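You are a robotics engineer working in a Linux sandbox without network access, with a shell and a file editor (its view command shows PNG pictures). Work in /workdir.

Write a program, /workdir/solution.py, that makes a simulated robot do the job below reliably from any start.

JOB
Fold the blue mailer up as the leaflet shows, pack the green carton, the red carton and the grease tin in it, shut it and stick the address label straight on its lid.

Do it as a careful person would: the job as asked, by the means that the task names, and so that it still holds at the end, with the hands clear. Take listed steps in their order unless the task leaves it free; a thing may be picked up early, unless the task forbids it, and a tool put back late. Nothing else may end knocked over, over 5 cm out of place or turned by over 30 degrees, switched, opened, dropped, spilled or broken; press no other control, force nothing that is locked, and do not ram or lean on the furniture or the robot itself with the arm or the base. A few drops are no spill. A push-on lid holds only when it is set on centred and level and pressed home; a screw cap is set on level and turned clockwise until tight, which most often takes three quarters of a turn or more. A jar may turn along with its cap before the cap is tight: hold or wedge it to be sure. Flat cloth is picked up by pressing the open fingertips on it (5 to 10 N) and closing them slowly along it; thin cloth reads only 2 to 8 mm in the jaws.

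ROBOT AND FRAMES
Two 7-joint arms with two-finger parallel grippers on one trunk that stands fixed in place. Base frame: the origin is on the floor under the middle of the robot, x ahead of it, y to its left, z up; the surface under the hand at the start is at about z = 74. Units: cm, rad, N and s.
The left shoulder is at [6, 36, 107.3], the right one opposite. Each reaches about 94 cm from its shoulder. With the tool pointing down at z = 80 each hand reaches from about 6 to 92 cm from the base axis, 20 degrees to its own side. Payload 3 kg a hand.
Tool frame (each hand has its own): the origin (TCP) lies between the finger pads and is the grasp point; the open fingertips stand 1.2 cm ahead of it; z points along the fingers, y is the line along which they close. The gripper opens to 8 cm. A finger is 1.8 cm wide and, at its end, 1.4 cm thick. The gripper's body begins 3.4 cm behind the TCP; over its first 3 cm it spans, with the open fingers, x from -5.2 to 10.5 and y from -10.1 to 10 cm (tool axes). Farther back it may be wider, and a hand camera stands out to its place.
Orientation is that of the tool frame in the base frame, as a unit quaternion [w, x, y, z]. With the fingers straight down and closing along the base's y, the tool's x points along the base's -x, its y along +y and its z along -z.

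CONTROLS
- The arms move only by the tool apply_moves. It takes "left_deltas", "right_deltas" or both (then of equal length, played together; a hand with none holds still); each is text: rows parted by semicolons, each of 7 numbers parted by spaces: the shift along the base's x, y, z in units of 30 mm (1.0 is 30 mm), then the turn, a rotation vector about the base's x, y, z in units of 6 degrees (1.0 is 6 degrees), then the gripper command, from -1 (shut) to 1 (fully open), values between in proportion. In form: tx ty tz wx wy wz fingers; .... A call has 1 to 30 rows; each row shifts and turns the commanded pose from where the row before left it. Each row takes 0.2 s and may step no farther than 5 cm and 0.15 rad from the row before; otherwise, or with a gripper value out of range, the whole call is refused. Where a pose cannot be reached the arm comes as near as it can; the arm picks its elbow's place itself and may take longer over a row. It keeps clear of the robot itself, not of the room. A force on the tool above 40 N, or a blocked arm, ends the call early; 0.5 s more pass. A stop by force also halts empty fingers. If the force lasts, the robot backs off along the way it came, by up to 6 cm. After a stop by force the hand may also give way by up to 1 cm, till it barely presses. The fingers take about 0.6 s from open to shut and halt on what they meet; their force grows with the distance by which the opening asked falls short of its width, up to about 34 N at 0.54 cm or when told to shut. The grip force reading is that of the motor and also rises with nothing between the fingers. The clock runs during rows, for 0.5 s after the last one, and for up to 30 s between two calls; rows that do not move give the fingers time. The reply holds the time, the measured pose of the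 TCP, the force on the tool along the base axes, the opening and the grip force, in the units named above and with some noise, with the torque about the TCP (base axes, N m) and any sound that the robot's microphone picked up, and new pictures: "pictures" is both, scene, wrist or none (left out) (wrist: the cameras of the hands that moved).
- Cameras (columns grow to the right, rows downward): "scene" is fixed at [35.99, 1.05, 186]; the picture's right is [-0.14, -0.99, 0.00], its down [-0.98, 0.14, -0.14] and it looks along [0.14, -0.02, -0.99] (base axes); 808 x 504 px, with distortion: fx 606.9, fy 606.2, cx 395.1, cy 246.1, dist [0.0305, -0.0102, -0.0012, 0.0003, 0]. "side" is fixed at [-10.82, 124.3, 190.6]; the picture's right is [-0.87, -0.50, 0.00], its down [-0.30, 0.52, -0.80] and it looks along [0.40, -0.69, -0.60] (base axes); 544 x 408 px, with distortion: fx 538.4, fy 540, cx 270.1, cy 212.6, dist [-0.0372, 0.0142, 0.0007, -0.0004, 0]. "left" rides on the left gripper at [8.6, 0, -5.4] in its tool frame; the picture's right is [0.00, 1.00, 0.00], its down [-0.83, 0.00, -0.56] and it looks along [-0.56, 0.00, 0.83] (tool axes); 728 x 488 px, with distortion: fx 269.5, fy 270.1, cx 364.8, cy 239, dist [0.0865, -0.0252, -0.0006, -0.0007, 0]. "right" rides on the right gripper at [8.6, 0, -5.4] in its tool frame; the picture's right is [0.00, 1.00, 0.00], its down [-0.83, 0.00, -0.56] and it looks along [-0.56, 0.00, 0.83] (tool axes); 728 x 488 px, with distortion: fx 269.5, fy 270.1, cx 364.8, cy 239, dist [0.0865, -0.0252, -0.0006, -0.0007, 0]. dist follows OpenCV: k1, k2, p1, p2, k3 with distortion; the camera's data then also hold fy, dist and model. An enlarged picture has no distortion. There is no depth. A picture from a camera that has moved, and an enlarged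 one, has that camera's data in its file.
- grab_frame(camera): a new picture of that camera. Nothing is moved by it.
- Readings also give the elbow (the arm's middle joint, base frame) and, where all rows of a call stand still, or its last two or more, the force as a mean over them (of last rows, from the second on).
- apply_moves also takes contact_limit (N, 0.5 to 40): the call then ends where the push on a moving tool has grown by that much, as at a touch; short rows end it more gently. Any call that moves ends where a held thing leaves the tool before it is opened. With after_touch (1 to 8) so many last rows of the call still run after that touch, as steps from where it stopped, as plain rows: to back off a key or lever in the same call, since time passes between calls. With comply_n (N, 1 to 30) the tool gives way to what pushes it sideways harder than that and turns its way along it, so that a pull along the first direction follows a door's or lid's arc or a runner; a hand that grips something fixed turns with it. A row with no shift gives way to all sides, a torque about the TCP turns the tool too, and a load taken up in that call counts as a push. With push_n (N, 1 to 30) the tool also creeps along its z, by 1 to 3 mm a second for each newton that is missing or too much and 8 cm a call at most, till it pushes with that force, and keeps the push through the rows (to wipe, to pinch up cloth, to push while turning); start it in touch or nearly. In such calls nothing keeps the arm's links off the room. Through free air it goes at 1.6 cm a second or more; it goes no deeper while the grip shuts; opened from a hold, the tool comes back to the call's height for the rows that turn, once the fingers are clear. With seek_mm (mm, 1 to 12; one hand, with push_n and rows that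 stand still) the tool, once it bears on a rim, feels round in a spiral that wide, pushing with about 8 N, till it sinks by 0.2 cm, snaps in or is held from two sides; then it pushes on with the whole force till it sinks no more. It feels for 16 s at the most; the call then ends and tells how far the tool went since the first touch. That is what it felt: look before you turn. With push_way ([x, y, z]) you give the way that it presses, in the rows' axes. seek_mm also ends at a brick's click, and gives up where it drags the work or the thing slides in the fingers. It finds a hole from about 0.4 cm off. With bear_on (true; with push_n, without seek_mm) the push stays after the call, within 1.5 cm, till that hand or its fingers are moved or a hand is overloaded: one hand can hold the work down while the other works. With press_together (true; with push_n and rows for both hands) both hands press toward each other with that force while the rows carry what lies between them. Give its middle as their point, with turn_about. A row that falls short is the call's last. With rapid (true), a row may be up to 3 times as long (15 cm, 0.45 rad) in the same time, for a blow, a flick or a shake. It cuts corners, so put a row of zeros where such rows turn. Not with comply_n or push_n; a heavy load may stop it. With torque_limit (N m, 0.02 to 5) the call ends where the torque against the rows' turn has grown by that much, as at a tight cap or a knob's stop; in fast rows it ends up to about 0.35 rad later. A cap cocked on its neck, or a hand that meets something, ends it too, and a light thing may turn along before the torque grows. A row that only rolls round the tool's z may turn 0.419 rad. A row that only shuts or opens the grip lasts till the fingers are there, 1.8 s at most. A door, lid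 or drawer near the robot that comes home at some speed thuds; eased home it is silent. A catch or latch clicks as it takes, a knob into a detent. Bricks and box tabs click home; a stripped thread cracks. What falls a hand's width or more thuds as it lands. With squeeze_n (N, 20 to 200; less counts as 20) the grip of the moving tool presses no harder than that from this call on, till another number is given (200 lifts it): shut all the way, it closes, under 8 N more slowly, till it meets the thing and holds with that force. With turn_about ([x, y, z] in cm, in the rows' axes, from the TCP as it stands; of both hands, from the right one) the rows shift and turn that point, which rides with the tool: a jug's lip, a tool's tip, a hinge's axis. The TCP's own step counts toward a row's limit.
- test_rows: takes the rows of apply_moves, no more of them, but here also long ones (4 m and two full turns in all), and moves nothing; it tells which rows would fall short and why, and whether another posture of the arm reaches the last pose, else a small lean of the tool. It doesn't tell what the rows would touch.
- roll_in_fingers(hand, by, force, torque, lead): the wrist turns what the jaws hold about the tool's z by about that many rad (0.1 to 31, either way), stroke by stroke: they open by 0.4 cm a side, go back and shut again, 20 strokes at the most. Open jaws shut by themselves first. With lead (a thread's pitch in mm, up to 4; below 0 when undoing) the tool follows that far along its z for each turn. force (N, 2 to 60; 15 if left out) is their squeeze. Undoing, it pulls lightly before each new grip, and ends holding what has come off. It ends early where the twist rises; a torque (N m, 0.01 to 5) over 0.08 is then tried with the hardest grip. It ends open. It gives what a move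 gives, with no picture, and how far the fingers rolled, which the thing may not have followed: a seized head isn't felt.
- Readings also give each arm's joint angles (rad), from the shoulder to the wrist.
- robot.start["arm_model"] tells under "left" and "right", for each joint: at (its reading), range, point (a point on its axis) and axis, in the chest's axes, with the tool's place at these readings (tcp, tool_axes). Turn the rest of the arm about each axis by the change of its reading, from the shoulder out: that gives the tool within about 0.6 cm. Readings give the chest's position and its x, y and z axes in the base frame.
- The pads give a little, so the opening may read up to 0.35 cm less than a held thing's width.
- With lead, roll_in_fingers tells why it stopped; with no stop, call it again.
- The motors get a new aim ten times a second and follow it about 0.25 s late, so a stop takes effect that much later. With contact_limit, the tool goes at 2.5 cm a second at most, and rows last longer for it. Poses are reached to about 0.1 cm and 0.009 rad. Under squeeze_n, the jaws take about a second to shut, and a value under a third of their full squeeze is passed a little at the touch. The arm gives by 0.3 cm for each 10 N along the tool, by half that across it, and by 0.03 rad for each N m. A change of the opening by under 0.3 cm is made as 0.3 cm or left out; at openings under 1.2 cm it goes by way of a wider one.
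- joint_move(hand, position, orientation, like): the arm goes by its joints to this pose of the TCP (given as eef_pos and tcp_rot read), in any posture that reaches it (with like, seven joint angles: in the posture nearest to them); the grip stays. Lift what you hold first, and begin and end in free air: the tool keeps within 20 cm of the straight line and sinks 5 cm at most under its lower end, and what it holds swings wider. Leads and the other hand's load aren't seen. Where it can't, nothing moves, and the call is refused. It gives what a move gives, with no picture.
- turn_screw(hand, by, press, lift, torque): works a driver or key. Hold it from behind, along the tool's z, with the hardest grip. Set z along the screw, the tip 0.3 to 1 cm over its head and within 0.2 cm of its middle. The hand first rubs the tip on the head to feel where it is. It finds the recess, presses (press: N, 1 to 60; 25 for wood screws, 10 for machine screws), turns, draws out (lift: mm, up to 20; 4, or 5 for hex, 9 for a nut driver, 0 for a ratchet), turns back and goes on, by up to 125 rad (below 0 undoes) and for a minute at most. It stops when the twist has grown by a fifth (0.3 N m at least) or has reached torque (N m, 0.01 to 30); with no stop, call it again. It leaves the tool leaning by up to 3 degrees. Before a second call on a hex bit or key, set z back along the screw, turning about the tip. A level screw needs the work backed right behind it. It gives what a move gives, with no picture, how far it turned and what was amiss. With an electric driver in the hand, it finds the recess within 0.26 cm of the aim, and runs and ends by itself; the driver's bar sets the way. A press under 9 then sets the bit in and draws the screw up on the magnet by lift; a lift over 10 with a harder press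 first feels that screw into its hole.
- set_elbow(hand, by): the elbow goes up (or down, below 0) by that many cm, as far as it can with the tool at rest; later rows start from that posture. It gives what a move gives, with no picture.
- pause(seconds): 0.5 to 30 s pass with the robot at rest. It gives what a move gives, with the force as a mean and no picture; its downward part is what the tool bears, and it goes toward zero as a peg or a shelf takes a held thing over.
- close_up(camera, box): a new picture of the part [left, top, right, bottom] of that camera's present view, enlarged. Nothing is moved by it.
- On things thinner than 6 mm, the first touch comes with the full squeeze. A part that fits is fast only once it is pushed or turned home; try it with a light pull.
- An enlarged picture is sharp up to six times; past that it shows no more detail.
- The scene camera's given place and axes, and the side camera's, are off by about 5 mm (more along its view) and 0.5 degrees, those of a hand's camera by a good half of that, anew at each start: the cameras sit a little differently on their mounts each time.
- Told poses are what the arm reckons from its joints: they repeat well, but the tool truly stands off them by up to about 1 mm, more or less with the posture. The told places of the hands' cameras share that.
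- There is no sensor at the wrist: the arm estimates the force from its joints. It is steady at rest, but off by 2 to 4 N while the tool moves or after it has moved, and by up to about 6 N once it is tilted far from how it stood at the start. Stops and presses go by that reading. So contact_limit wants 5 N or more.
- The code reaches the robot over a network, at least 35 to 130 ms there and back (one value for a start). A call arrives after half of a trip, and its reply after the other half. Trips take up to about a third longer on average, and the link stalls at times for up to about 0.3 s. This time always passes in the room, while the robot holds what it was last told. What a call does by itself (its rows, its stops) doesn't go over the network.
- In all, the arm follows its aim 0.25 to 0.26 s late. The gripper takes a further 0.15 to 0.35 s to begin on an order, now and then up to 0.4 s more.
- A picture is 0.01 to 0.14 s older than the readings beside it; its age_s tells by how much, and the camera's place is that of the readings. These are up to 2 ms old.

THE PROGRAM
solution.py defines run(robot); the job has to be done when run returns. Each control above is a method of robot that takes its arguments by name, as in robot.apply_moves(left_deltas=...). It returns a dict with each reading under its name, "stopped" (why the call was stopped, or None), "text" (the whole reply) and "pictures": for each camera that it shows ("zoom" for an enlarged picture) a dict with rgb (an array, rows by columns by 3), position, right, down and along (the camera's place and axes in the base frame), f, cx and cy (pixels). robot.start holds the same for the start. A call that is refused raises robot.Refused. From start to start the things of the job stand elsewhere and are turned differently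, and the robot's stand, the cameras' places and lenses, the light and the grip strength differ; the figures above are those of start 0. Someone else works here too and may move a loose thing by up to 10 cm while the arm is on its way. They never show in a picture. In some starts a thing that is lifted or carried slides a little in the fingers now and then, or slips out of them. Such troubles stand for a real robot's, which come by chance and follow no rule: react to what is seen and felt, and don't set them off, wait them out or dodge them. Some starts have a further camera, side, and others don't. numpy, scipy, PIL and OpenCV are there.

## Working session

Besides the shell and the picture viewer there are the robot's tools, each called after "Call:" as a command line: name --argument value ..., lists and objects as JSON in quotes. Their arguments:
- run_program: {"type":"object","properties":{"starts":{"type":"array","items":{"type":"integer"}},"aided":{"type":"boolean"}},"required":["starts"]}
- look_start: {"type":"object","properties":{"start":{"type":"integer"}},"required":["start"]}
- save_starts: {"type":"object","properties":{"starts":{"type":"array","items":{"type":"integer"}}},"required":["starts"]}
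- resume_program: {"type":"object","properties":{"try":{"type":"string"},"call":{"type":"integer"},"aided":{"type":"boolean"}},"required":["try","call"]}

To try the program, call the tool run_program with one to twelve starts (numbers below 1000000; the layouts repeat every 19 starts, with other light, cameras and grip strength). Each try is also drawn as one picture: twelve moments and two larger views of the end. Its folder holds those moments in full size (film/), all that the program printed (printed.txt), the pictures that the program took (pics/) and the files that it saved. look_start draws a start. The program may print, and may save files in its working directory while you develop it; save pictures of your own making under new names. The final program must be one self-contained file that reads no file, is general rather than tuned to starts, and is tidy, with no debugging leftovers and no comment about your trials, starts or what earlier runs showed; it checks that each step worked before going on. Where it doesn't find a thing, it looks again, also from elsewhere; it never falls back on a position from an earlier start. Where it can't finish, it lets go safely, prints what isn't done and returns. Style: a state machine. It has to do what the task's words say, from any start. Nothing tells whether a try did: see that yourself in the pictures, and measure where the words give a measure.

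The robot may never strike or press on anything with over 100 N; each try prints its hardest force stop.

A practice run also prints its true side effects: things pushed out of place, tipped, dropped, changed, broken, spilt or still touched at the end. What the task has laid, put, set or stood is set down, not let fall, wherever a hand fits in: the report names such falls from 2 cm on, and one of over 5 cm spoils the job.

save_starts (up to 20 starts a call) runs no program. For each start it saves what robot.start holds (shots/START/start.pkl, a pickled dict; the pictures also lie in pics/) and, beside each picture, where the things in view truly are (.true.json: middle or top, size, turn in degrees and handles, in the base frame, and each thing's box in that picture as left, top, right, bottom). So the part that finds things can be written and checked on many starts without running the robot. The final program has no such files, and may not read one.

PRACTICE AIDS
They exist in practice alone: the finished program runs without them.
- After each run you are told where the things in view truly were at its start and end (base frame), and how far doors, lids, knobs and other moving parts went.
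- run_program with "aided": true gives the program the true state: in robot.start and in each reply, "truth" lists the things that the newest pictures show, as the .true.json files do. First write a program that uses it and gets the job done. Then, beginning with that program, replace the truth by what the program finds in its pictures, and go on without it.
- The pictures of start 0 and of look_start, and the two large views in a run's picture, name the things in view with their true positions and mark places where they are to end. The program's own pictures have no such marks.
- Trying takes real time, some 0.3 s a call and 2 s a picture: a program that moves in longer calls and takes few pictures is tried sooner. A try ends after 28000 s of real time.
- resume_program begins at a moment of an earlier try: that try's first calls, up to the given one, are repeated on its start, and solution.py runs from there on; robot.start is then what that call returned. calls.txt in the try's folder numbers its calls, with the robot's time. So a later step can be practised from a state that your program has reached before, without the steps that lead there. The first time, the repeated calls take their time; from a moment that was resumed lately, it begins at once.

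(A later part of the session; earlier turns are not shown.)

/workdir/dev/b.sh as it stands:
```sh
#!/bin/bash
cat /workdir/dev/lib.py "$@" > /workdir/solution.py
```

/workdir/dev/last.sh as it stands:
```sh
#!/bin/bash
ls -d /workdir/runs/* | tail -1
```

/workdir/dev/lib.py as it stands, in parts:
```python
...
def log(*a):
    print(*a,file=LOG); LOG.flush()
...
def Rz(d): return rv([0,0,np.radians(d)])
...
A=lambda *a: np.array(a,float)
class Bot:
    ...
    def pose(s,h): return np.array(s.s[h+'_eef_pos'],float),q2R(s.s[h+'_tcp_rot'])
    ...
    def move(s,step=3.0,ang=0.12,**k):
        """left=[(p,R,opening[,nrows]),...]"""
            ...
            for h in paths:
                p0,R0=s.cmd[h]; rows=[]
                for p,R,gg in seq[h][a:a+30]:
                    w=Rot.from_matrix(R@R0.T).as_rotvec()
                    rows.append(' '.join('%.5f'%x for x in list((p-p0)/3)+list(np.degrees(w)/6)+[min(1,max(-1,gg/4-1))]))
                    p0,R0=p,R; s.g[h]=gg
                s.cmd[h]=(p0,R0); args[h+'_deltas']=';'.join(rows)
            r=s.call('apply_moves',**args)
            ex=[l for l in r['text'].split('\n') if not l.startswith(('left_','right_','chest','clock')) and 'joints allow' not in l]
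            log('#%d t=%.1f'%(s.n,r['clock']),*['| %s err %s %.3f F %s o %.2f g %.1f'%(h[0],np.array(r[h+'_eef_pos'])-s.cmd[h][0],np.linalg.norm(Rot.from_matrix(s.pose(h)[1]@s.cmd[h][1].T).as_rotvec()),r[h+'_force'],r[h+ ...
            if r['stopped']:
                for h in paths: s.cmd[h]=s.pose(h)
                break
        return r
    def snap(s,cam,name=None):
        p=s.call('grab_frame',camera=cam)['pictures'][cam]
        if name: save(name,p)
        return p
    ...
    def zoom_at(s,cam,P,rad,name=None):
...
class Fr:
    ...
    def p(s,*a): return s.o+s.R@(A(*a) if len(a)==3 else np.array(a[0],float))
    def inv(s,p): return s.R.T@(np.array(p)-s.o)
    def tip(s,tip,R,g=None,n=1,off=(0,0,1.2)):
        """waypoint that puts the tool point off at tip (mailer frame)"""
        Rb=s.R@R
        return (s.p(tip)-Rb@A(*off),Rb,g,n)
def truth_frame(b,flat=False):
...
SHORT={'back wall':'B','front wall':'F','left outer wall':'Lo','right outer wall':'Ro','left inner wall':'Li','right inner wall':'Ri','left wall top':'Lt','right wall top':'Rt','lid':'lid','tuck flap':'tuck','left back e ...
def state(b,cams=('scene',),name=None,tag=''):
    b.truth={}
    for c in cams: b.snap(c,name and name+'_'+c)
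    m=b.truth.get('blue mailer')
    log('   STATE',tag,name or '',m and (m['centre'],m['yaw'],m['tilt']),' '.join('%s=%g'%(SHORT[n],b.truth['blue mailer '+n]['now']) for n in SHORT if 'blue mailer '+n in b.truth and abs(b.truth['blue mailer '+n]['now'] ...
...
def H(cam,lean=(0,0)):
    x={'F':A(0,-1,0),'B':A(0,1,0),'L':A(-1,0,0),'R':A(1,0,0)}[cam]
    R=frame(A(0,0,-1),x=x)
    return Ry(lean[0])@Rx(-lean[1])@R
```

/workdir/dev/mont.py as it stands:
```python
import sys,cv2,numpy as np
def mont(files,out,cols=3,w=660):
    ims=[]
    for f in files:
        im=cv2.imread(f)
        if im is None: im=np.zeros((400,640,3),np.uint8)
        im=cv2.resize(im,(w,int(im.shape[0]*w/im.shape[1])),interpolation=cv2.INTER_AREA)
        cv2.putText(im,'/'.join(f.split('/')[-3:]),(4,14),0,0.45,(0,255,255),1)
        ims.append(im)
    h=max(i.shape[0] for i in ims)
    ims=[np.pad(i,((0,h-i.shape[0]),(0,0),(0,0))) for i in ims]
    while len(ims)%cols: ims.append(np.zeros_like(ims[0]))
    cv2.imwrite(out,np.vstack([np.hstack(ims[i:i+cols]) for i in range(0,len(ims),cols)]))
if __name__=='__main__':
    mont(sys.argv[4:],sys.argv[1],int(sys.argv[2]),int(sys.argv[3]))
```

View /workdir/v/m1.png

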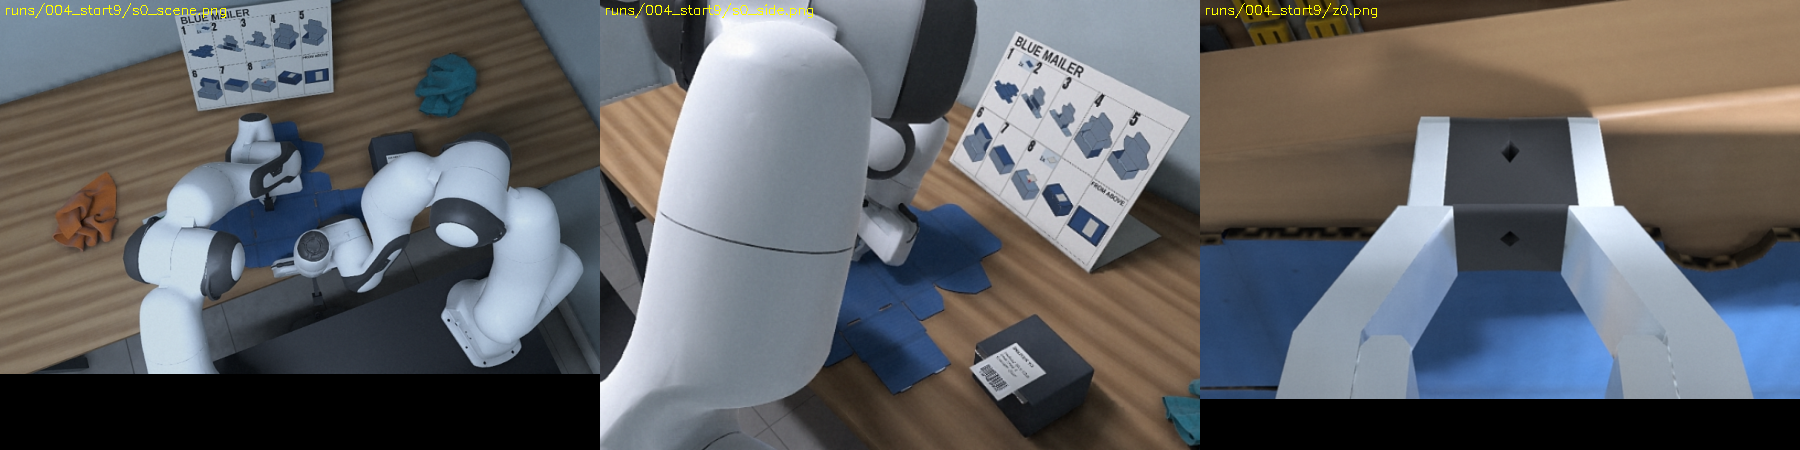

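```bash
cd /workdir; sed -i "s/if not l.startswith(('left_','right_','chest','clock')) and 'joints allow' not in l\]/if not l.startswith(('left_','right_','chest','clock','stopped','stops so far')) and 'joints allow' not in l]/; s/r\['stopped'\] or '',\*ex)/(r['stopped'] or '')[:95],*[e[:150] for e in ex])/" dev/lib.py
cat > dev/e2.py <<'E'
def tipof(b,M,h): return M.inv(b.pose(h)[0]+b.pose(h)[1]@A(0,0,1.2))
def run(robot):
    b=Bot(robot)
    M=truth_frame(b,True); log(M.o,M.yaw)
    RL=H('F',(0,35))
    b.move(right=M.tip((12,-16,25),H('F'),0),left=M.tip((-25,6,25),H('F'),0))
    b.move(right=M.tip((4,-16,8),H('F'),0),left=M.tip((-4,4,8),RL,0))
    b.move(left=M.tip((-4,4,1.2),RL,0),right=M.tip((4,-14,0.5),H('F'),0))
    for z in (1.0,.9,.8,.7,.6,.5,.4):
        r=b.move(left=[M.tip((-4,4,z),RL,0,2),M.tip((-4,4,z),RL,0,2)]); log(z,tipof(b,M,'left'))
    for z in (.2,.1,.05,0,-.05,-.1,-.2,-.3,.1):
        r=b.move(right=[M.tip((4,-14,z),H('F'),0,2)]*2); log(z,tipof(b,M,'right'))
    for v in (-13.7,-13.6,-13.5,-13.4,-13.3,-13.2):
        r=b.move(right=[M.tip((4,v,.07),H('F'),0,2)]*2); log(v,tipof(b,M,'right'),M.R.T@r['right_force'])
    state(b,('right',),'s0')
    b.zoom_at('right',M.p(4,-13,0),4,'z0')
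    r=b.move(right=[M.tip((4,-13.1,1.0),H('F'),0,6)])
    state(b,('right','scene','side'),'s1')
    b.zoom_at('right',M.p(4,-13,1),4,'z1')
E
dev/b.sh dev/e2.py
```

```text
(no output)
```

Call:
run_program --starts '[9]' --aided true

```text
start 9: the program ran to its end; ended at 40 s after 32 calls; force stops 0; side effects: order box is still touched; picture: runs/005_start9/film.png
truly, at the start (base frame, cm): blue mailer middle [46.0, 3.1, 74.1], turned -100.0 degrees; green carton middle [55.3, 35.2, 75.6], turned -85.0 degrees; blue mailer inside top [46.4, 3.0, 74.3], turned -100.0 degrees; red carton middle [47.5, 34.5, 75.6], turned -85.0 degrees; grease tin middle [39.9, 33.9, 75.6], turned -85.0 degrees; address label middle [47.0, -31.1, 81.5], turned -101.0 degrees; order board middle [47.3, 34.5, 74.4], turned -85.0 degrees; orange towel middle [64.8, 56.0, 75.9], its own corners [[61.8, 51.2, 74.3], [56.2, 59.6, 74.3], [59.7, 60.9, 78.0], [77.1, 47.5, 74.3]], 36% lying open; blue mailer right outer wall middle [43.8, -10.0, 74.1], turned to -0.0 degrees (shut 90.0, open 0.0); blue mailer right back ear middle [52.8, -10.3, 74.1], turned to 0.0 degrees (shut 90.0, open 0.0); blue mailer left inner wall middle [49.5, 23.6, 74.1], turned to 0.0 degrees (shut 90.0, open 0.0); blue mailer back wall middle [55.0, 1.5, 74.1], turned to -0.0 degrees (shut 90.0, open 0.0); blue mailer right wall top middle [43.1, -13.8, 74.1], turned to 0.0 degrees (shut 90.0, open 0.0); blue mailer right front ear middle [35.1, -7.3, 74.1], turned to -0.0 degrees (shut 90.0, open 0.0); blue mailer right inner wall middle [42.5, -17.4, 74.1], turned to 0.0 degrees (shut 90.0, open 0.0); blue mailer right lid wing middle [61.9, -11.1, 74.1], turned to 0.0 degrees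 (shut 90.0, open 0.0)
truly, at the end (base frame, cm): blue mailer middle [46.1, 3.0, 74.1], turned -100.0 degrees; green carton middle [55.3, 35.2, 75.6], turned -85.0 degrees; blue mailer inside top [46.5, 2.9, 74.3], turned -100.0 degrees; red carton middle [47.5, 34.5, 75.6], turned -85.0 degrees; grease tin middle [39.9, 33.9, 75.6], turned -85.0 degrees; address label middle [47.0, -31.1, 81.5], turned -101.0 degrees; blue mailer front wall middle [37.2, 4.5, 74.2], turned to 1.1 degrees (shut 90.0, open 0.0); blue mailer back wall middle [55.1, 1.5, 74.1], turned to 0.0 degrees (shut 90.0, open 0.0); blue mailer left back ear middle [56.9, 13.4, 74.1], turned to 0.0 degrees (shut 90.0, open 0.0); blue mailer right front ear middle [35.3, -7.4, 74.2], turned to -0.0 degrees (shut 90.0, open 0.0); blue mailer left outer wall middle [48.3, 16.1, 74.2], turned to 0.0 degrees (shut 90.0, open 0.0); blue mailer left wall top middle [48.9, 19.9, 74.2], turned to -0.0 degrees (shut 90.0, open 0.0); blue mailer lid middle [63.9, 0.0, 74.2], turned to -0.0 degrees (shut 90.0, open 0.0); blue mailer left lid wing middle [65.7, 11.1, 74.1], turned to 0.0 degrees (shut 90.0, open 0.0); blue mailer left front ear middle [39.2, 16.3, 74.2], turned to 0.0 degrees (shut 90.0, open 0.0); blue mailer right outer wall middle [43.9, -10.1, 74.2], turned to 0.0 degrees (shut 90.0, open 0.0)
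truly, parts that move: blue mailer right outer wall turns from 90 (shut) to 0 (open) degrees: -0 at the start, -0 to -0 on the way, 0 at the end; blue mailer right back ear turns from 90 (shut) to 0 (open) degrees: 0 at the start, 0 to 0 on the way, 0 at the end; blue mailer left inner wall turns from 90 (shut) to 0 (open) degrees: 0 at the start, 0 to 0 on the way, 0 at the end; blue mailer back wall turns from 90 (shut) to 0 (open) degrees: -0 at the start, -0 to -0 on the way, 0 at the end; blue mailer right wall top turns from 90 (shut) to 0 (open) degrees: 0 at the start, 0 to 0 on the way, 0 at the end; blue mailer right front ear turns from 90 (shut) to 0 (open) degrees: -0 at the start, -0 to -0 on the way, -0 at the end; blue mailer right inner wall turns from 90 (shut) to 0 (open) degrees: 0 at the start, 0 to 0 on the way, 0 at the end; blue mailer right lid wing turns from 90 (shut) to 0 (open) degrees: 0 at the start, 0 to 0 on the way, 0 at the end
```

```bash
cd /workdir; d=$(dev/last.sh); cat $d/log.txt | paste -s -d' \n' | cut -c1-260; python3 dev/mont.py v/m1.png 3 600 $d/z0.png $d/z1.png $d/s1_right.png 
```

```text
[46.    3.08 74.  ] -99.67133979512546 #1 t=2.0 | l err [-0.03  0.   -0.11] 0.006 F [-0.7, 0.7, -1.7] o 0.00 g 21.8 | r err [-0.01  0.04 -0.02] 0.002 F [1.0, -1.2, -0.6] o 0.00 g 33.0 
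#2 t=4.8 | l err [-0.01 -0.02 -0.03] 0.004 F [-1.0, 2.0, 0.8] o 0.00 g 21.5 | r err [-0.05  0.08 -0.02] 0.005 F [0.9, 0.2, -0.1] o 0.00 g 32.6  #3 t=6.0 | l err [-0.    0.01 -0.03] 0.002 F [-2.5, -0.5, 0.1] o 0.00 g 21.5 | r err [-0.09  0.01  0.01] 0.007 F [0.
#4 t=7.4 | l err [-0.03  0.04  0.03] 0.002 F [-2.8, -1.1, -0.8] o 0.00 g 21.6  1.0 [-4.03  3.96  1.03]
#5 t=8.8 | l err [-0.01  0.03 -0.01] 0.002 F [-2.3, -0.6, -0.4] o 0.00 g 21.3  0.9 [-4.02  3.98  0.89]
#6 t=10.3 | l err [-0.    0.02  0.06] 0.002 F [-2.6, -0.3, 2.5] o 0.00 g 21.8  0.8 [-4.02  3.99  0.86]
#7 t=11.7 | l err [-0.    0.02  0.16] 0.002 F [-4.0, 0.5, 6.1] o 0.00 g 22.1  0.7 [-4.02  3.99  0.86]
#8 t=13.1 | l err [0.01 0.02 0.25] 0.002 F [-4.9, 1.3, 8.9] o 0.00 g 21.4  0.6 [-4.02  4.    0.85]
#9 t=14.6 | l err [0.01 0.01 0.35] 0.002 F [-6.0, 1.7, 11.7] o 0.00 g 22.0  0.5 [-4.01  4.01  0.85]
#10 t=16.1 | l err [0.01 0.01 0.44] 0.004 F [-7.0, 2.3, 14.6] o 0.00 g 21.3  0.4 [-4.01  4.01  0.84]
#11 t=17.5 | r err [-0.09  0.08  0.  ] 0.005 F [0.9, -0.2, -2.9] o 0.00 g 32.6  0.2 [  3.93 -14.1    0.2 ]
#12 t=18.9 | r err [-0.01  0.03  0.01] 0.005 F [0.6, -0.1, -2.7] o 0.00 g 32.3  0.1 [  3.97 -14.02   0.11]
#13 t=20.3 | r err [-0.01  0.03  0.03] 0.003 F [1.4, -0.4, -0.8] o 0.00 g 32.2  0.05 [  3.97 -14.01   0.08]
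#14 t=21.7 | r err [-0.01  0.03  0.08] 0.003 F [1.4, -0.3, -0.6] o 0.00 g 32.8  0 [  3.97 -14.01   0.08]
#15 t=23.1 | r err [-0.01  0.03  0.13] 0.003 F [1.5, -0.6, 0.4] o 0.00 g 32.4  -0.05 [  3.97 -14.01   0.08]
#16 t=24.5 | r err [-0.01  0.03  0.18] 0.003 F [1.5, -0.5, 0.2] o 0.00 g 33.1  -0.1 [  3.97 -14.01   0.08]
#17 t=25.9 | r err [-0.01  0.03  0.28] 0.003 F [1.0, -1.4, 3.3] o 0.00 g 32.6  -0.2 [  3.97 -14.01   0.08]
#18 t=27.4 | r err [-0.01  0.03  0.38] 0.003 F [0.6, -2.3, 5.9] o 0.00 g 32.7  -0.3 [  3.97 -14.01   0.08]
#19 t=28.8 | r err [-0.03  0.03 -0.02] 0.005 F [0.9, 0.1, -2.1] o 0.00 g 33.0  0.1 [  3.97 -14.04   0.08]
#20 t=30.2 | r err [-0.06  0.06  0.06] 0.005 F [1.0, 0.2, -2.4] o 0.00 g 32.8  -13.7 [  3.95 -13.78   0.13] [-0.37  0.95 -2.4 ]
#21 t=31.6 | r err [-0.09  0.04  0.05] 0.005 F [0.7, 0.3, -2.5] o 0.00 g 31.9  -13.6 [  3.98 -13.7    0.12] [-0.41  0.64 -2.5 ]
#22 t=33.0 | r err [-0.11  0.01  0.08] 0.005 F [0.4, 0.2, -2.6] o 0.00 g 32.5  -13.5 [  4.01 -13.61   0.15] [-0.26  0.36 -2.6 ]
#23 t=34.4 | r err [-0.02  0.05  0.1 ] 0.005 F [0.0, -0.3, -2.5] o 0.00 g 32.2  -13.4 [  3.95 -13.43   0.17] [ 0.3   0.05 -2.5 ]
#24 t=35.9 | r err [-0.05  0.05  0.01] 0.005 F [0.0, -0.2, -1.9] o 0.00 g 32.0  -13.3 [  3.96 -13.36   0.08] [ 0.2   0.03 -1.9 ]
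#25 t=37.3 | r err [-0.11  0.03  0.01] 0.005 F [-2.2, 0.1, -2.1] o 0.00 g 32.4  -13.2 [  3.99 -13.32   0.08] [ 0.27 -2.19 -2.1 ]
   STATE  s0 ([46.1, 3.0, 74.1], -100.0, 0)  #28 t=39.4 | r err [-0.04  0.07  0.1 ] 0.004 F [-0.5, 0.1, -3.5] o 0.00 g 32.1 
   STATE  s1 ([46.1, 3.0, 74.1], -100.0, 0) F=1.1
```

View /workdir/v/m1.png

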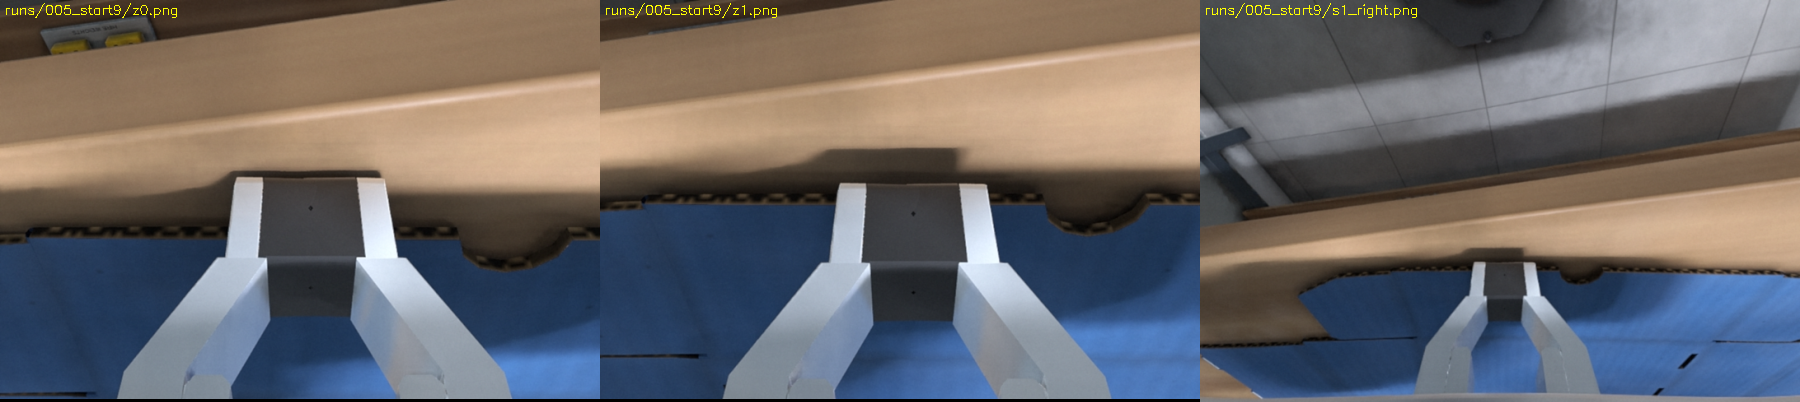

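```bash
cd /workdir; cat >> dev/lib.py <<'E'
def tipof(b,M,h,off=(0,0,1.2)): return M.inv(b.pose(h)[0]+b.pose(h)[1]@A(*off))
E
cat > dev/e3.py <<'E'
def run(robot):
    b=Bot(robot)
    M=truth_frame(b,True); log(M.o,M.yaw)
    # right hand, camera to the right: tool y = z cross x = -z x u = -v
    def W(th,g,z,v=-4.65): # floor finger's outer tip edge is the pivot
        return M.tip((4,v+1.5,z),H('R',(0,th)),g,1,(0,-g/2-1.5,1.25))
    look=M.tip((-17,-9,9),H('B',(-35,0))@Rz(0),8)
    b.move(right=M.tip((4,-9,20),H('R'),8),left=M.tip((-25,-9,20),H('L'),8))
    b.move(right=W(-2,8,1.0),left=M.tip((-16,-9,6),H('L',(0,0)),8))
    b.move(right=[W(-2,8,0.5)[:3]+(3,),W(-2,8,-0.1)[:3]+(8,)])
    b.zoom_at('left',M.p(4,-9,1),7,'z0')
    b.move(right=[W(-2,7.6,-0.1)[:3]+(5,)])
    b.zoom_at('left',M.p(4,-9,1),7,'z1')
    state(b,('left',))
    b.move(right=[W(5,7.6,-0.1)[:3]+(6,)])
    state(b,('left',))
    b.zoom_at('left',M.p(4,-9,1),7,'z2')
    b.move(right=[W(12,7.3,-0.1)[:3]+(6,)])
    state(b,('left',))
    b.zoom_at('left',M.p(4,-9,1),7,'z3')
    b.move(right=[W(20,7.0,-0.1)[:3]+(6,)])
    state(b,('left',))
    b.zoom_at('left',M.p(4,-9,1),7,'z4')
    b.move(right=[W(30,6.5,-0.1)[:3]+(6,)])
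    state(b,('left',))
    b.zoom_at('left',M.p(4,-9,1),7,'z5')
E
dev/b.sh dev/e3.py
```

```text
(no output)
```

Call:
run_program --starts '[9]' --aided true

```text
start 9: the program ran to its end; ended at 19 s after 19 calls; force stops 0; side effects: order box is still touched; picture: runs/006_start9/film.png
truly, at the start (base frame, cm): blue mailer middle [46.0, 3.1, 74.1], turned -100.0 degrees; green carton middle [55.3, 35.2, 75.6], turned -85.0 degrees; blue mailer inside top [46.4, 3.0, 74.3], turned -100.0 degrees; red carton middle [47.5, 34.5, 75.6], turned -85.0 degrees; grease tin middle [39.9, 33.9, 75.6], turned -85.0 degrees; address label middle [47.0, -31.1, 81.5], turned -101.0 degrees; order board middle [47.3, 34.5, 74.4], turned -85.0 degrees; orange towel middle [64.8, 56.0, 75.9], its own corners [[61.8, 51.2, 74.3], [56.2, 59.6, 74.3], [59.7, 60.9, 78.0], [77.1, 47.5, 74.3]], 36% lying open; blue mailer right outer wall middle [43.8, -10.0, 74.1], turned to -0.0 degrees (shut 90.0, open 0.0); blue mailer right back ear middle [52.8, -10.3, 74.1], turned to 0.0 degrees (shut 90.0, open 0.0); blue mailer left inner wall middle [49.5, 23.6, 74.1], turned to 0.0 degrees (shut 90.0, open 0.0); blue mailer back wall middle [55.0, 1.5, 74.1], turned to -0.0 degrees (shut 90.0, open 0.0); blue mailer right wall top middle [43.1, -13.8, 74.1], turned to 0.0 degrees (shut 90.0, open 0.0); blue mailer right front ear middle [35.1, -7.3, 74.1], turned to -0.0 degrees (shut 90.0, open 0.0); blue mailer right inner wall middle [42.5, -17.4, 74.1], turned to 0.0 degrees (shut 90.0, open 0.0); blue mailer right lid wing middle [61.9, -11.1, 74.1], turned to 0.0 degrees (shut 90.0, open 0.0)
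truly, at the end (base frame, cm): blue mailer middle [46.1, 3.2, 74.1], turned -100.0 degrees; green carton middle [55.3, 35.2, 75.6], turned -85.0 degrees; blue mailer inside top [46.5, 3.1, 74.3], turned -100.0 degrees; red carton middle [47.5, 34.5, 75.6], turned -85.0 degrees; grease tin middle [39.9, 33.9, 75.6], turned -85.0 degrees; address label middle [47.0, -31.1, 81.5], turned -101.0 degrees; blue mailer front wall middle [37.2, 4.7, 74.2], turned to 1.1 degrees (shut 90.0, open 0.0); blue mailer left front ear middle [39.3, 16.5, 74.2], turned to 0.0 degrees (shut 90.0, open 0.0); blue mailer right front ear middle [35.3, -7.1, 74.2], turned to 0.0 degrees (shut 90.0, open 0.0); blue mailer left wall top middle [49.0, 20.0, 74.2], turned to 0.0 degrees (shut 90.0, open 0.0); blue mailer left outer wall middle [48.4, 16.3, 74.2], turned to 0.0 degrees (shut 90.0, open 0.0); blue mailer right outer wall middle [43.9, -9.9, 74.2], turned to 0.0 degrees (shut 90.0, open 0.0); blue mailer left inner wall middle [49.7, 23.7, 74.2], turned to 0.0 degrees (shut 90.0, open 0.0); blue mailer right wall top middle [43.2, -13.6, 74.2], turned to -0.0 degrees (shut 90.0, open 0.0); blue mailer back wall middle [55.1, 1.7, 74.2], turned to -0.0 degrees (shut 90.0, open 0.0); order board middle [47.3, 34.5, 74.4], turned -85.0 degrees
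truly, parts that move: blue mailer right outer wall turns from 90 (shut) to 0 (open) degrees: -0 at the start, -0 to -0 on the way, 0 at the end; blue mailer right back ear turns from 90 (shut) to 0 (open) degrees: 0 at the start, 0 to 0 on the way, 0 at the end; blue mailer left inner wall turns from 90 (shut) to 0 (open) degrees: 0 at the start, 0 to 0 on the way, 0 at the end; blue mailer back wall turns from 90 (shut) to 0 (open) degrees: -0 at the start, -0 to -0 on the way, -0 at the end; blue mailer right wall top turns from 90 (shut) to 0 (open) degrees: 0 at the start, 0 to 0 on the way, -0 at the end; blue mailer right front ear turns from 90 (shut) to 0 (open) degrees: -0 at the start, -0 to -0 on the way, 0 at the end; blue mailer right inner wall turns from 90 (shut) to 0 (open) degrees: 0 at the start, 0 to 0 on the way, 0 at the end; blue mailer right lid wing turns from 90 (shut) to 0 (open) degrees: 0 at the start, 0 to 0 on the way, 0 at the end
```

```bash
cd /workdir; d=$(dev/last.sh); cat $d/log.txt | cut -c1-200; python3 dev/mont.py v/m1.png 3 600 $d/z?.png 
```

```text
[46.    3.08 74.  ] -99.67133979512546
#1 t=3.6 | l err [-0.01  0.   -0.1 ] 0.006 F [-0.9, 2.6, 0.1] o 8.01 g 0.1 | r err [-0.1  -0.03 -0.04] 0.006 F [1.0, -0.4, 0.4] o 8.01 g 0.1 
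#2 t=5.7 | l err [-0.11 -0.01 -0.12] 0.000 F [-1.9, -0.3, 0.9] o 8.01 g 0.0 | r err [-0.1  -0.11  0.02] 0.005 F [1.6, 0.2, 0.5] o 8.01 g 0.1 
#3 t=8.5 | r err [-0.09 -0.09  0.5 ] 0.004 F [0.1, -4.5, 14.3] o 8.01 g 0.2 
#5 t=10.2 | r err [-0.29 -0.02  0.5 ] 0.004 F [-4.5, -3.2, 14.7] o 7.62 g 0.6 
   STATE   ([46.0, 3.1, 74.1], -100.0, 0) 
#8 t=12.3 | r err [-0.1   0.02  0.3 ] 0.011 F [-0.5, -3.4, 7.2] o 7.56 g 0.1 
   STATE   ([46.2, 3.1, 74.1], -100.0, 0) F=1.1
#11 t=14.4 | r err [-0.12 -0.01  0.23] 0.016 F [-0.6, -1.9, 7.2] o 7.23 g 0.1 
   STATE   ([46.1, 3.2, 74.1], -100.0, 0) F=1.1
#14 t=16.4 | r err [-0.14  0.04  0.26] 0.015 F [-3.3, -1.9, 6.2] o 6.87 g 0.1 
   STATE   ([46.1, 3.2, 74.1], -100.0, 0) F=1.1
#17 t=18.5 | r err [-0.19  0.06  0.25] 0.013 F [-2.4, -1.2, 6.4] o 6.42 g 0.0 
   STATE   ([46.1, 3.2, 74.1], -100.0, 0) F=1.1
```

View /workdir/v/m1.png

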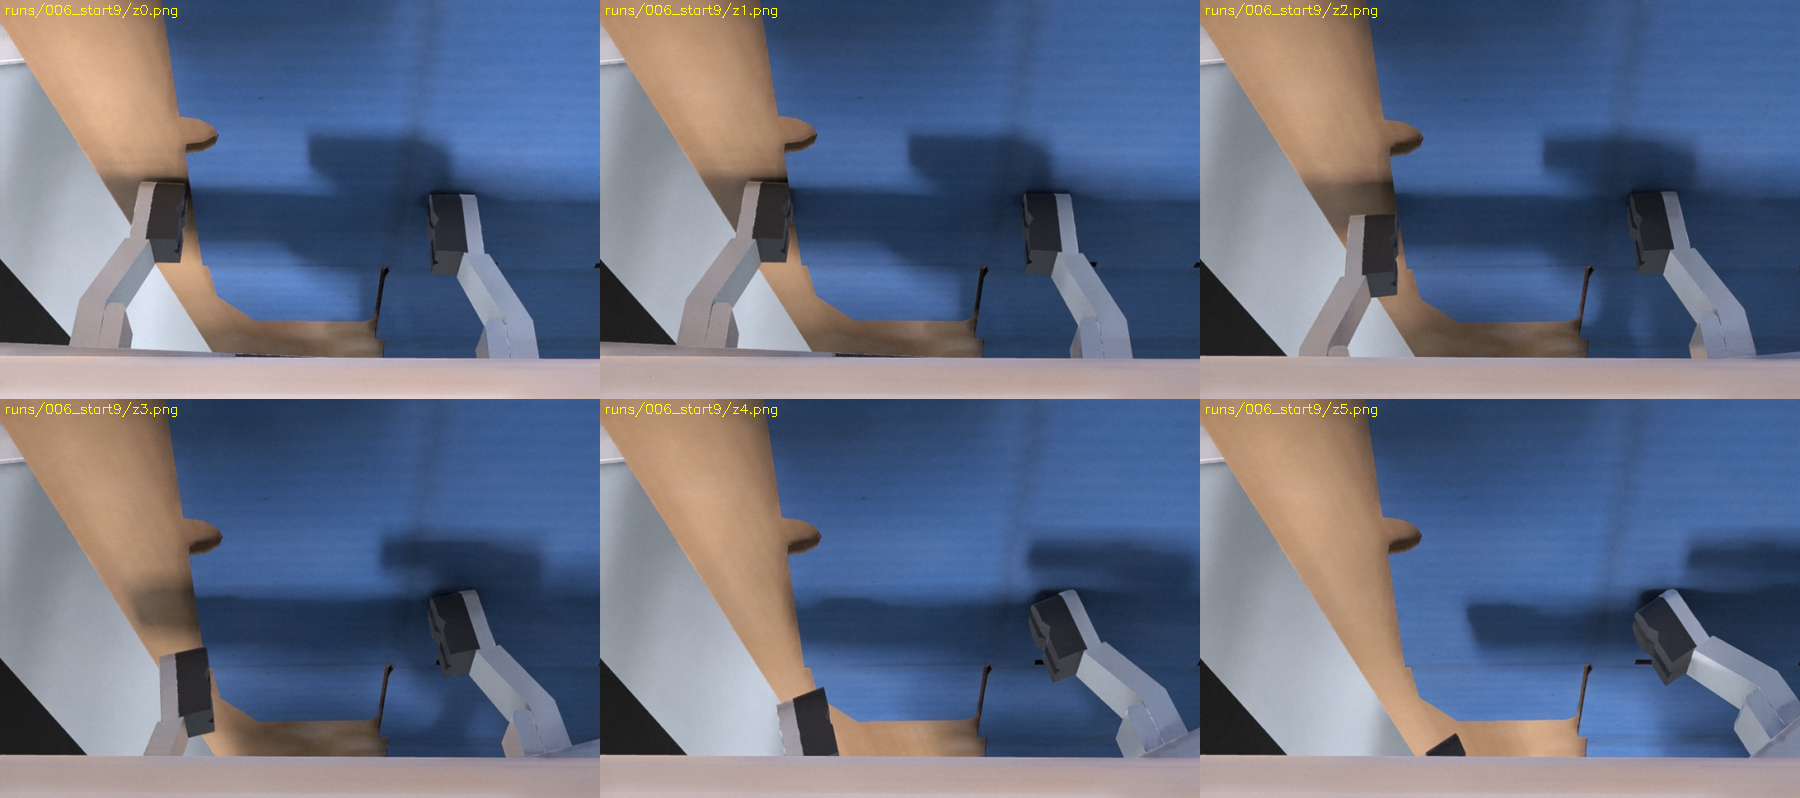

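```bash
cd /workdir; cat > dev/e3.py <<'E'
def run(robot):
    b=Bot(robot)
    M=truth_frame(b,True); log(M.o,M.yaw)
    def W(th,g,z,v=-4.6): # floor finger's outer tip edge is the pivot
        return M.tip((4,v+1.5,z),H('R',(0,th)),g,1,(0,-g/2-1.5,1.25))
    def go(th,g,z,n,name,v=-4.6):
        r=b.move(right=[W(th,g,z,v)[:3]+(n,)])
        b.truth={}
        b.zoom_at('left',M.p(4,-9,1),6,name)
        log('     ',name,th,g,r['right_torque'],{k[12:]:t['now'] for k,t in b.truth.items() if 'now' in t and abs(t['now'])>.3}, b.truth.get('blue mailer',{}).get('centre'))
    b.move(right=M.tip((4,-9,20),H('R'),8),left=M.tip((-25,-9,20),H('L'),8))
    b.move(right=W(-1,8,1.0),left=M.tip((-13,-9,3),H('L',(-15,0)),8))
    b.move(right=[W(-1,8,0.5)[:3]+(3,),W(-1,8,-0.2)[:3]+(8,)])
    go(-1,7.6,-.2,4,'z0',-4.8)
    go(-1,7.2,-.2,4,'z1',-5.0)
    go(1,7.2,-.3,4,'z2',-5.0)
    go(3,7.2,-.3,4,'z3',-5.0)
    go(6,7.2,-.3,4,'z4',-5.0)
    go(10,6.9,-.3,4,'z5',-5.0)
    go(15,6.9,-.3,4,'z6',-5.0)
    go(22,6.6,-.3,4,'z7',-5.0)
    go(30,6.2,-.3,4,'z8',-5.0)
E
dev/b.sh dev/e3.py
```

```text
(no output)
```

Call:
run_program --starts '[9]' --aided true

```text
start 9: the program ran to its end; ended at 23 s after 21 calls; force stops 2, the hardest at 40 N; side effects: order box is still touched; picture: runs/007_start9/film.png
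truly, at the start (base frame, cm): blue mailer middle [46.0, 3.1, 74.1], turned -100.0 degrees; green carton middle [55.3, 35.2, 75.6], turned -85.0 degrees; blue mailer inside top [46.4, 3.0, 74.3], turned -100.0 degrees; red carton middle [47.5, 34.5, 75.6], turned -85.0 degrees; grease tin middle [39.9, 33.9, 75.6], turned -85.0 degrees; address label middle [47.0, -31.1, 81.5], turned -101.0 degrees; order board middle [47.3, 34.5, 74.4], turned -85.0 degrees; orange towel middle [64.8, 56.0, 75.9], its own corners [[61.8, 51.2, 74.3], [56.2, 59.6, 74.3], [59.7, 60.9, 78.0], [77.1, 47.5, 74.3]], 36% lying open; blue mailer right outer wall middle [43.8, -10.0, 74.1], turned to -0.0 degrees (shut 90.0, open 0.0); blue mailer right back ear middle [52.8, -10.3, 74.1], turned to 0.0 degrees (shut 90.0, open 0.0); blue mailer left inner wall middle [49.5, 23.6, 74.1], turned to 0.0 degrees (shut 90.0, open 0.0); blue mailer back wall middle [55.0, 1.5, 74.1], turned to -0.0 degrees (shut 90.0, open 0.0); blue mailer right wall top middle [43.1, -13.8, 74.1], turned to 0.0 degrees (shut 90.0, open 0.0); blue mailer right front ear middle [35.1, -7.3, 74.1], turned to -0.0 degrees (shut 90.0, open 0.0); blue mailer right inner wall middle [42.5, -17.4, 74.1], turned to 0.0 degrees (shut 90.0, open 0.0); blue mailer right lid wing middle [61.9, -11.1, 74.1], turned to 0.0 degrees (shut 90.0, open 0.0)
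truly, at the end (base frame, cm): blue mailer middle [46.6, 3.1, 74.1], turned -100.0 degrees; green carton middle [55.3, 35.2, 75.6], turned -85.0 degrees; blue mailer inside top [47.0, 3.1, 74.3], turned -100.0 degrees; red carton middle [47.5, 34.5, 75.6], turned -85.0 degrees; grease tin middle [39.9, 33.9, 75.6], turned -85.0 degrees; address label middle [47.0, -31.1, 81.5], turned -101.0 degrees; blue mailer left front ear middle [39.8, 16.5, 74.2], turned to 0.0 degrees (shut 90.0, open 0.0); blue mailer front wall middle [37.6, 4.6, 74.2], turned to 0.2 degrees (shut 90.0, open 0.0); blue mailer right front ear middle [35.7, -7.2, 74.2], turned to 0.0 degrees (shut 90.0, open 0.0); blue mailer left outer wall middle [48.8, 16.2, 74.2], turned to 0.1 degrees (shut 90.0, open 0.0); blue mailer left wall top middle [49.4, 20.0, 74.2], turned to -0.0 degrees (shut 90.0, open 0.0); blue mailer right outer wall middle [44.4, -10.0, 74.2], turned to 0.1 degrees (shut 90.0, open 0.0); blue mailer left inner wall middle [50.1, 23.6, 74.2], turned to -0.0 degrees (shut 90.0, open 0.0); blue mailer right wall top middle [43.7, -13.7, 74.2], turned to -0.1 degrees (shut 90.0, open 0.0); blue mailer back wall middle [55.6, 1.6, 74.2], turned to -0.0 degrees (shut 90.0, open 0.0); blue mailer right back ear middle [53.4, -10.2, 74.2], turned to 0.1 degrees (shut 90.0, open 0.0)
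truly, parts that move: blue mailer right outer wall turns from 90 (shut) to 0 (open) degrees: -0 at the start, -0 to 0.2 on the way, 0.1 at the end; blue mailer right back ear turns from 90 (shut) to 0 (open) degrees: 0 at the start, 0 to 0.1 on the way, 0.1 at the end; blue mailer left inner wall turns from 90 (shut) to 0 (open) degrees: 0 at the start, 0 to 0 on the way, -0 at the end; blue mailer back wall turns from 90 (shut) to 0 (open) degrees: -0 at the start, -0 to -0 on the way, -0 at the end; blue mailer right wall top turns from 90 (shut) to 0 (open) degrees: 0 at the start, -0.1 to 0 on the way, -0.1 at the end; blue mailer right front ear turns from 90 (shut) to 0 (open) degrees: -0 at the start, -0 to -0 on the way, 0 at the end; blue mailer right inner wall turns from 90 (shut) to 0 (open) degrees: 0 at the start, 0 to 0 on the way, 0 at the end; blue mailer right lid wing turns from 90 (shut) to 0 (open) degrees: 0 at the start, 0 to 0 on the way, 0 at the end
```

```bash
cd /workdir; d=$(dev/last.sh); cat $d/log.txt | cut -c1-200; python3 dev/mont.py v/m1.png 3 500 $d/z?.png 
```

```text
[46.    3.08 74.  ] -99.67133979512546
#1 t=3.6 | l err [-0.01 -0.01 -0.11] 0.003 F [-0.8, 3.2, 0.0] o 8.01 g 0.1 | r err [-0.12 -0.08 -0.02] 0.004 F [0.8, -0.2, 0.4] o 8.01 g 0.1 
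#2 t=5.7 | l err [-0.05  0.01 -0.01] 0.004 F [-1.4, -1.0, 1.4] o 8.01 g 0.0 | r err [-0.17 -0.05  0.01] 0.005 F [1.3, 0.2, 0.1] o 8.01 g 0.1 
#3 t=8.5 | r err [-0.11 -0.02  0.49] 0.013 F [-1.8, -4.7, 12.4] o 7.98 g 0.0 
#4 t=9.9 | r err [-0.07  0.01  0.48] 0.014 F [-0.7, -4.3, 15.9] o 7.62 g 1.5 
      z0 -1 7.6 [-0.2, 0.09, 0.19] {} [46.1, 3.1, 74.1]
#6 t=11.8 | r err [-0.15  0.04  0.48] 0.016 F [-1.1, -1.9, 14.0] o 7.32 g 5.5 
      z1 -1 7.2 [-0.19, 0.01, 0.22] {} [46.1, 3.1, 74.2]
#8 t=13.4 | r err [-0.14  0.03  0.5 ] 0.025 F [-1.8, -2.8, 13.6] o 7.32 g 4.7 
      z2 1 7.2 [0.0, -0.17, 0.16] {'front wall': 1.6} [46.1, 3.1, 74.1]
#10 t=14.9 | r err [-0.16  0.05  0.45] 0.023 F [-2.1, -1.6, 11.7] o 7.32 g 4.4 
      z3 3 7.2 [-0.04, -0.27, -0.04] {'front wall': 3.9} [46.1, 3.1, 74.1]
#12 t=16.5 | r err [-0.13  0.04  0.41] 0.022 F [-2.7, -2.4, 9.5] o 7.29 g 4.1 
      z4 6 7.2 [-0.11, -0.45, -0.03] {'front wall': 7.5} [46.1, 3.1, 74.1]
#14 t=17.7 | r err [-0.35  0.09  0.27] 0.081 F [0.5, -1.1, -0.8] o 6.90 g 0.1 stopped in row 3 (right hand): the force on the tool passed its limit at 40 N (the readings are
      z5 10 6.9 [-0.16, 0.21, 0.07] {} [46.4, 3.1, 74.1]
#16 t=19.2 | r err [-0.    0.16  0.39] 0.013 F [-4.8, -3.0, 12.6] o 6.81 g 0.0 
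      z6 15 6.9 [-0.23, -0.33, -0.26] {} [46.6, 3.1, 74.1]
#18 t=21.2 | r err [0.02 0.15 0.51] 0.015 F [-1.2, -0.1, 2.5] o 6.69 g 0.0 stopped in row 4 (right hand): the force on the tool passed its limit at 40 N (the readings are
      z7 22 6.6 [-0.07, 0.1, 0.08] {} [46.7, 3.1, 74.2]
#20 t=23.0 | r err [0.06 0.14 0.39] 0.007 F [-4.4, 0.6, 11.9] o 6.06 g 0.0 
      z8 30 6.2 [-0.37, -0.23, -0.05] {} [46.6, 3.1, 74.1]
```

View /workdir/v/m1.png

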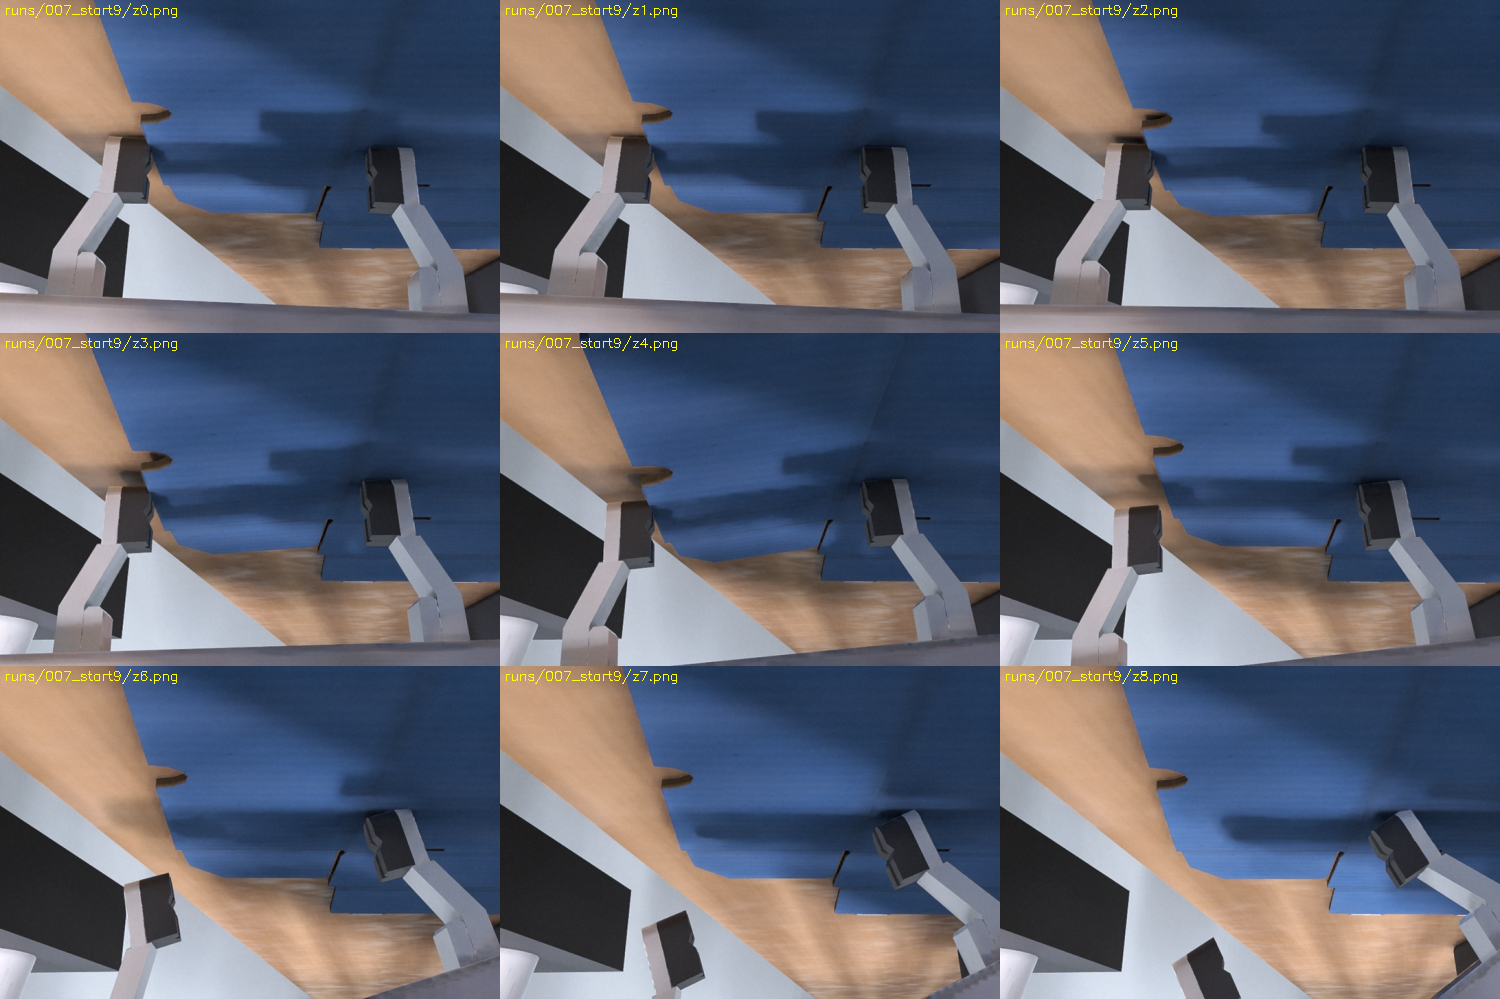

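```bash
cd /workdir; cat >> dev/lib.py <<'E'
def angs(b): return ' '.join('%s=%g'%(SHORT[n],b.truth['blue mailer '+n]['now']) for n in SHORT if 'blue mailer '+n in b.truth and abs(b.truth['blue mailer '+n]['now'])>0.4)
def peek(b,cam,name=None,tag='',at=None,rad=10):
    b.truth={}
    if at is None: b.snap(cam,name)
    else: b.zoom_at(cam,at,rad,name)
    m=b.truth.get('blue mailer')
    log('      >>',name or '',tag,m and (m['centre'],m['yaw'],m['tilt']),angs(b))
sin=lambda d: np.sin(np.radians(d))
cos=lambda d: np.cos(np.radians(d))
E
cat > dev/e4.py <<'E'
def run(robot):
    b=Bot(robot)
    M=truth_frame(b,True); log(M.o,M.yaw)
    RH=H('B',(0,18))
    hold=lambda z,n=1: M.tip((0,4.8,z),RH,8,n,(0.6,0,1.28))
    pad=lambda v,z,n=1,g=8,lean=-3: M.tip((3,v,z),H('R',(0,lean)),g,n,(0,g/2,1.28))
    b.move(right=M.tip((14,-12,20),H('R'),8),left=M.tip((-14,6,20),H('L'),8))
    b.move(left=M.tip((-6,6,15),H('B'),8))
    b.move(right=pad(-13,3),left=hold(1.0))
    b.move(right=pad(-13,.15,8),left=[hold(.5,3),hold(0.0,8)])
    b.move(right=[pad(-12.2,.15,6)])
    peek(b,'left','z0')
    def arc(t,ov): return pad(-5.66-6.9*cos(t)+ov,.15+6.9*sin(t)-min(1,t/20),2)
    b.move(right=[arc(t,.35) for t in (2,4,7,10,15,20)])
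    peek(b,'left','z1')
    b.move(right=[arc(t,.2) for t in (25,30,35,40,45)])
    peek(b,'left','z2')
    b.move(right=[pad(-13,5),pad(-13,10)])
    peek(b,'left','z3','after 45')
E
dev/b.sh dev/e4.py
```

```text
(no output)
```

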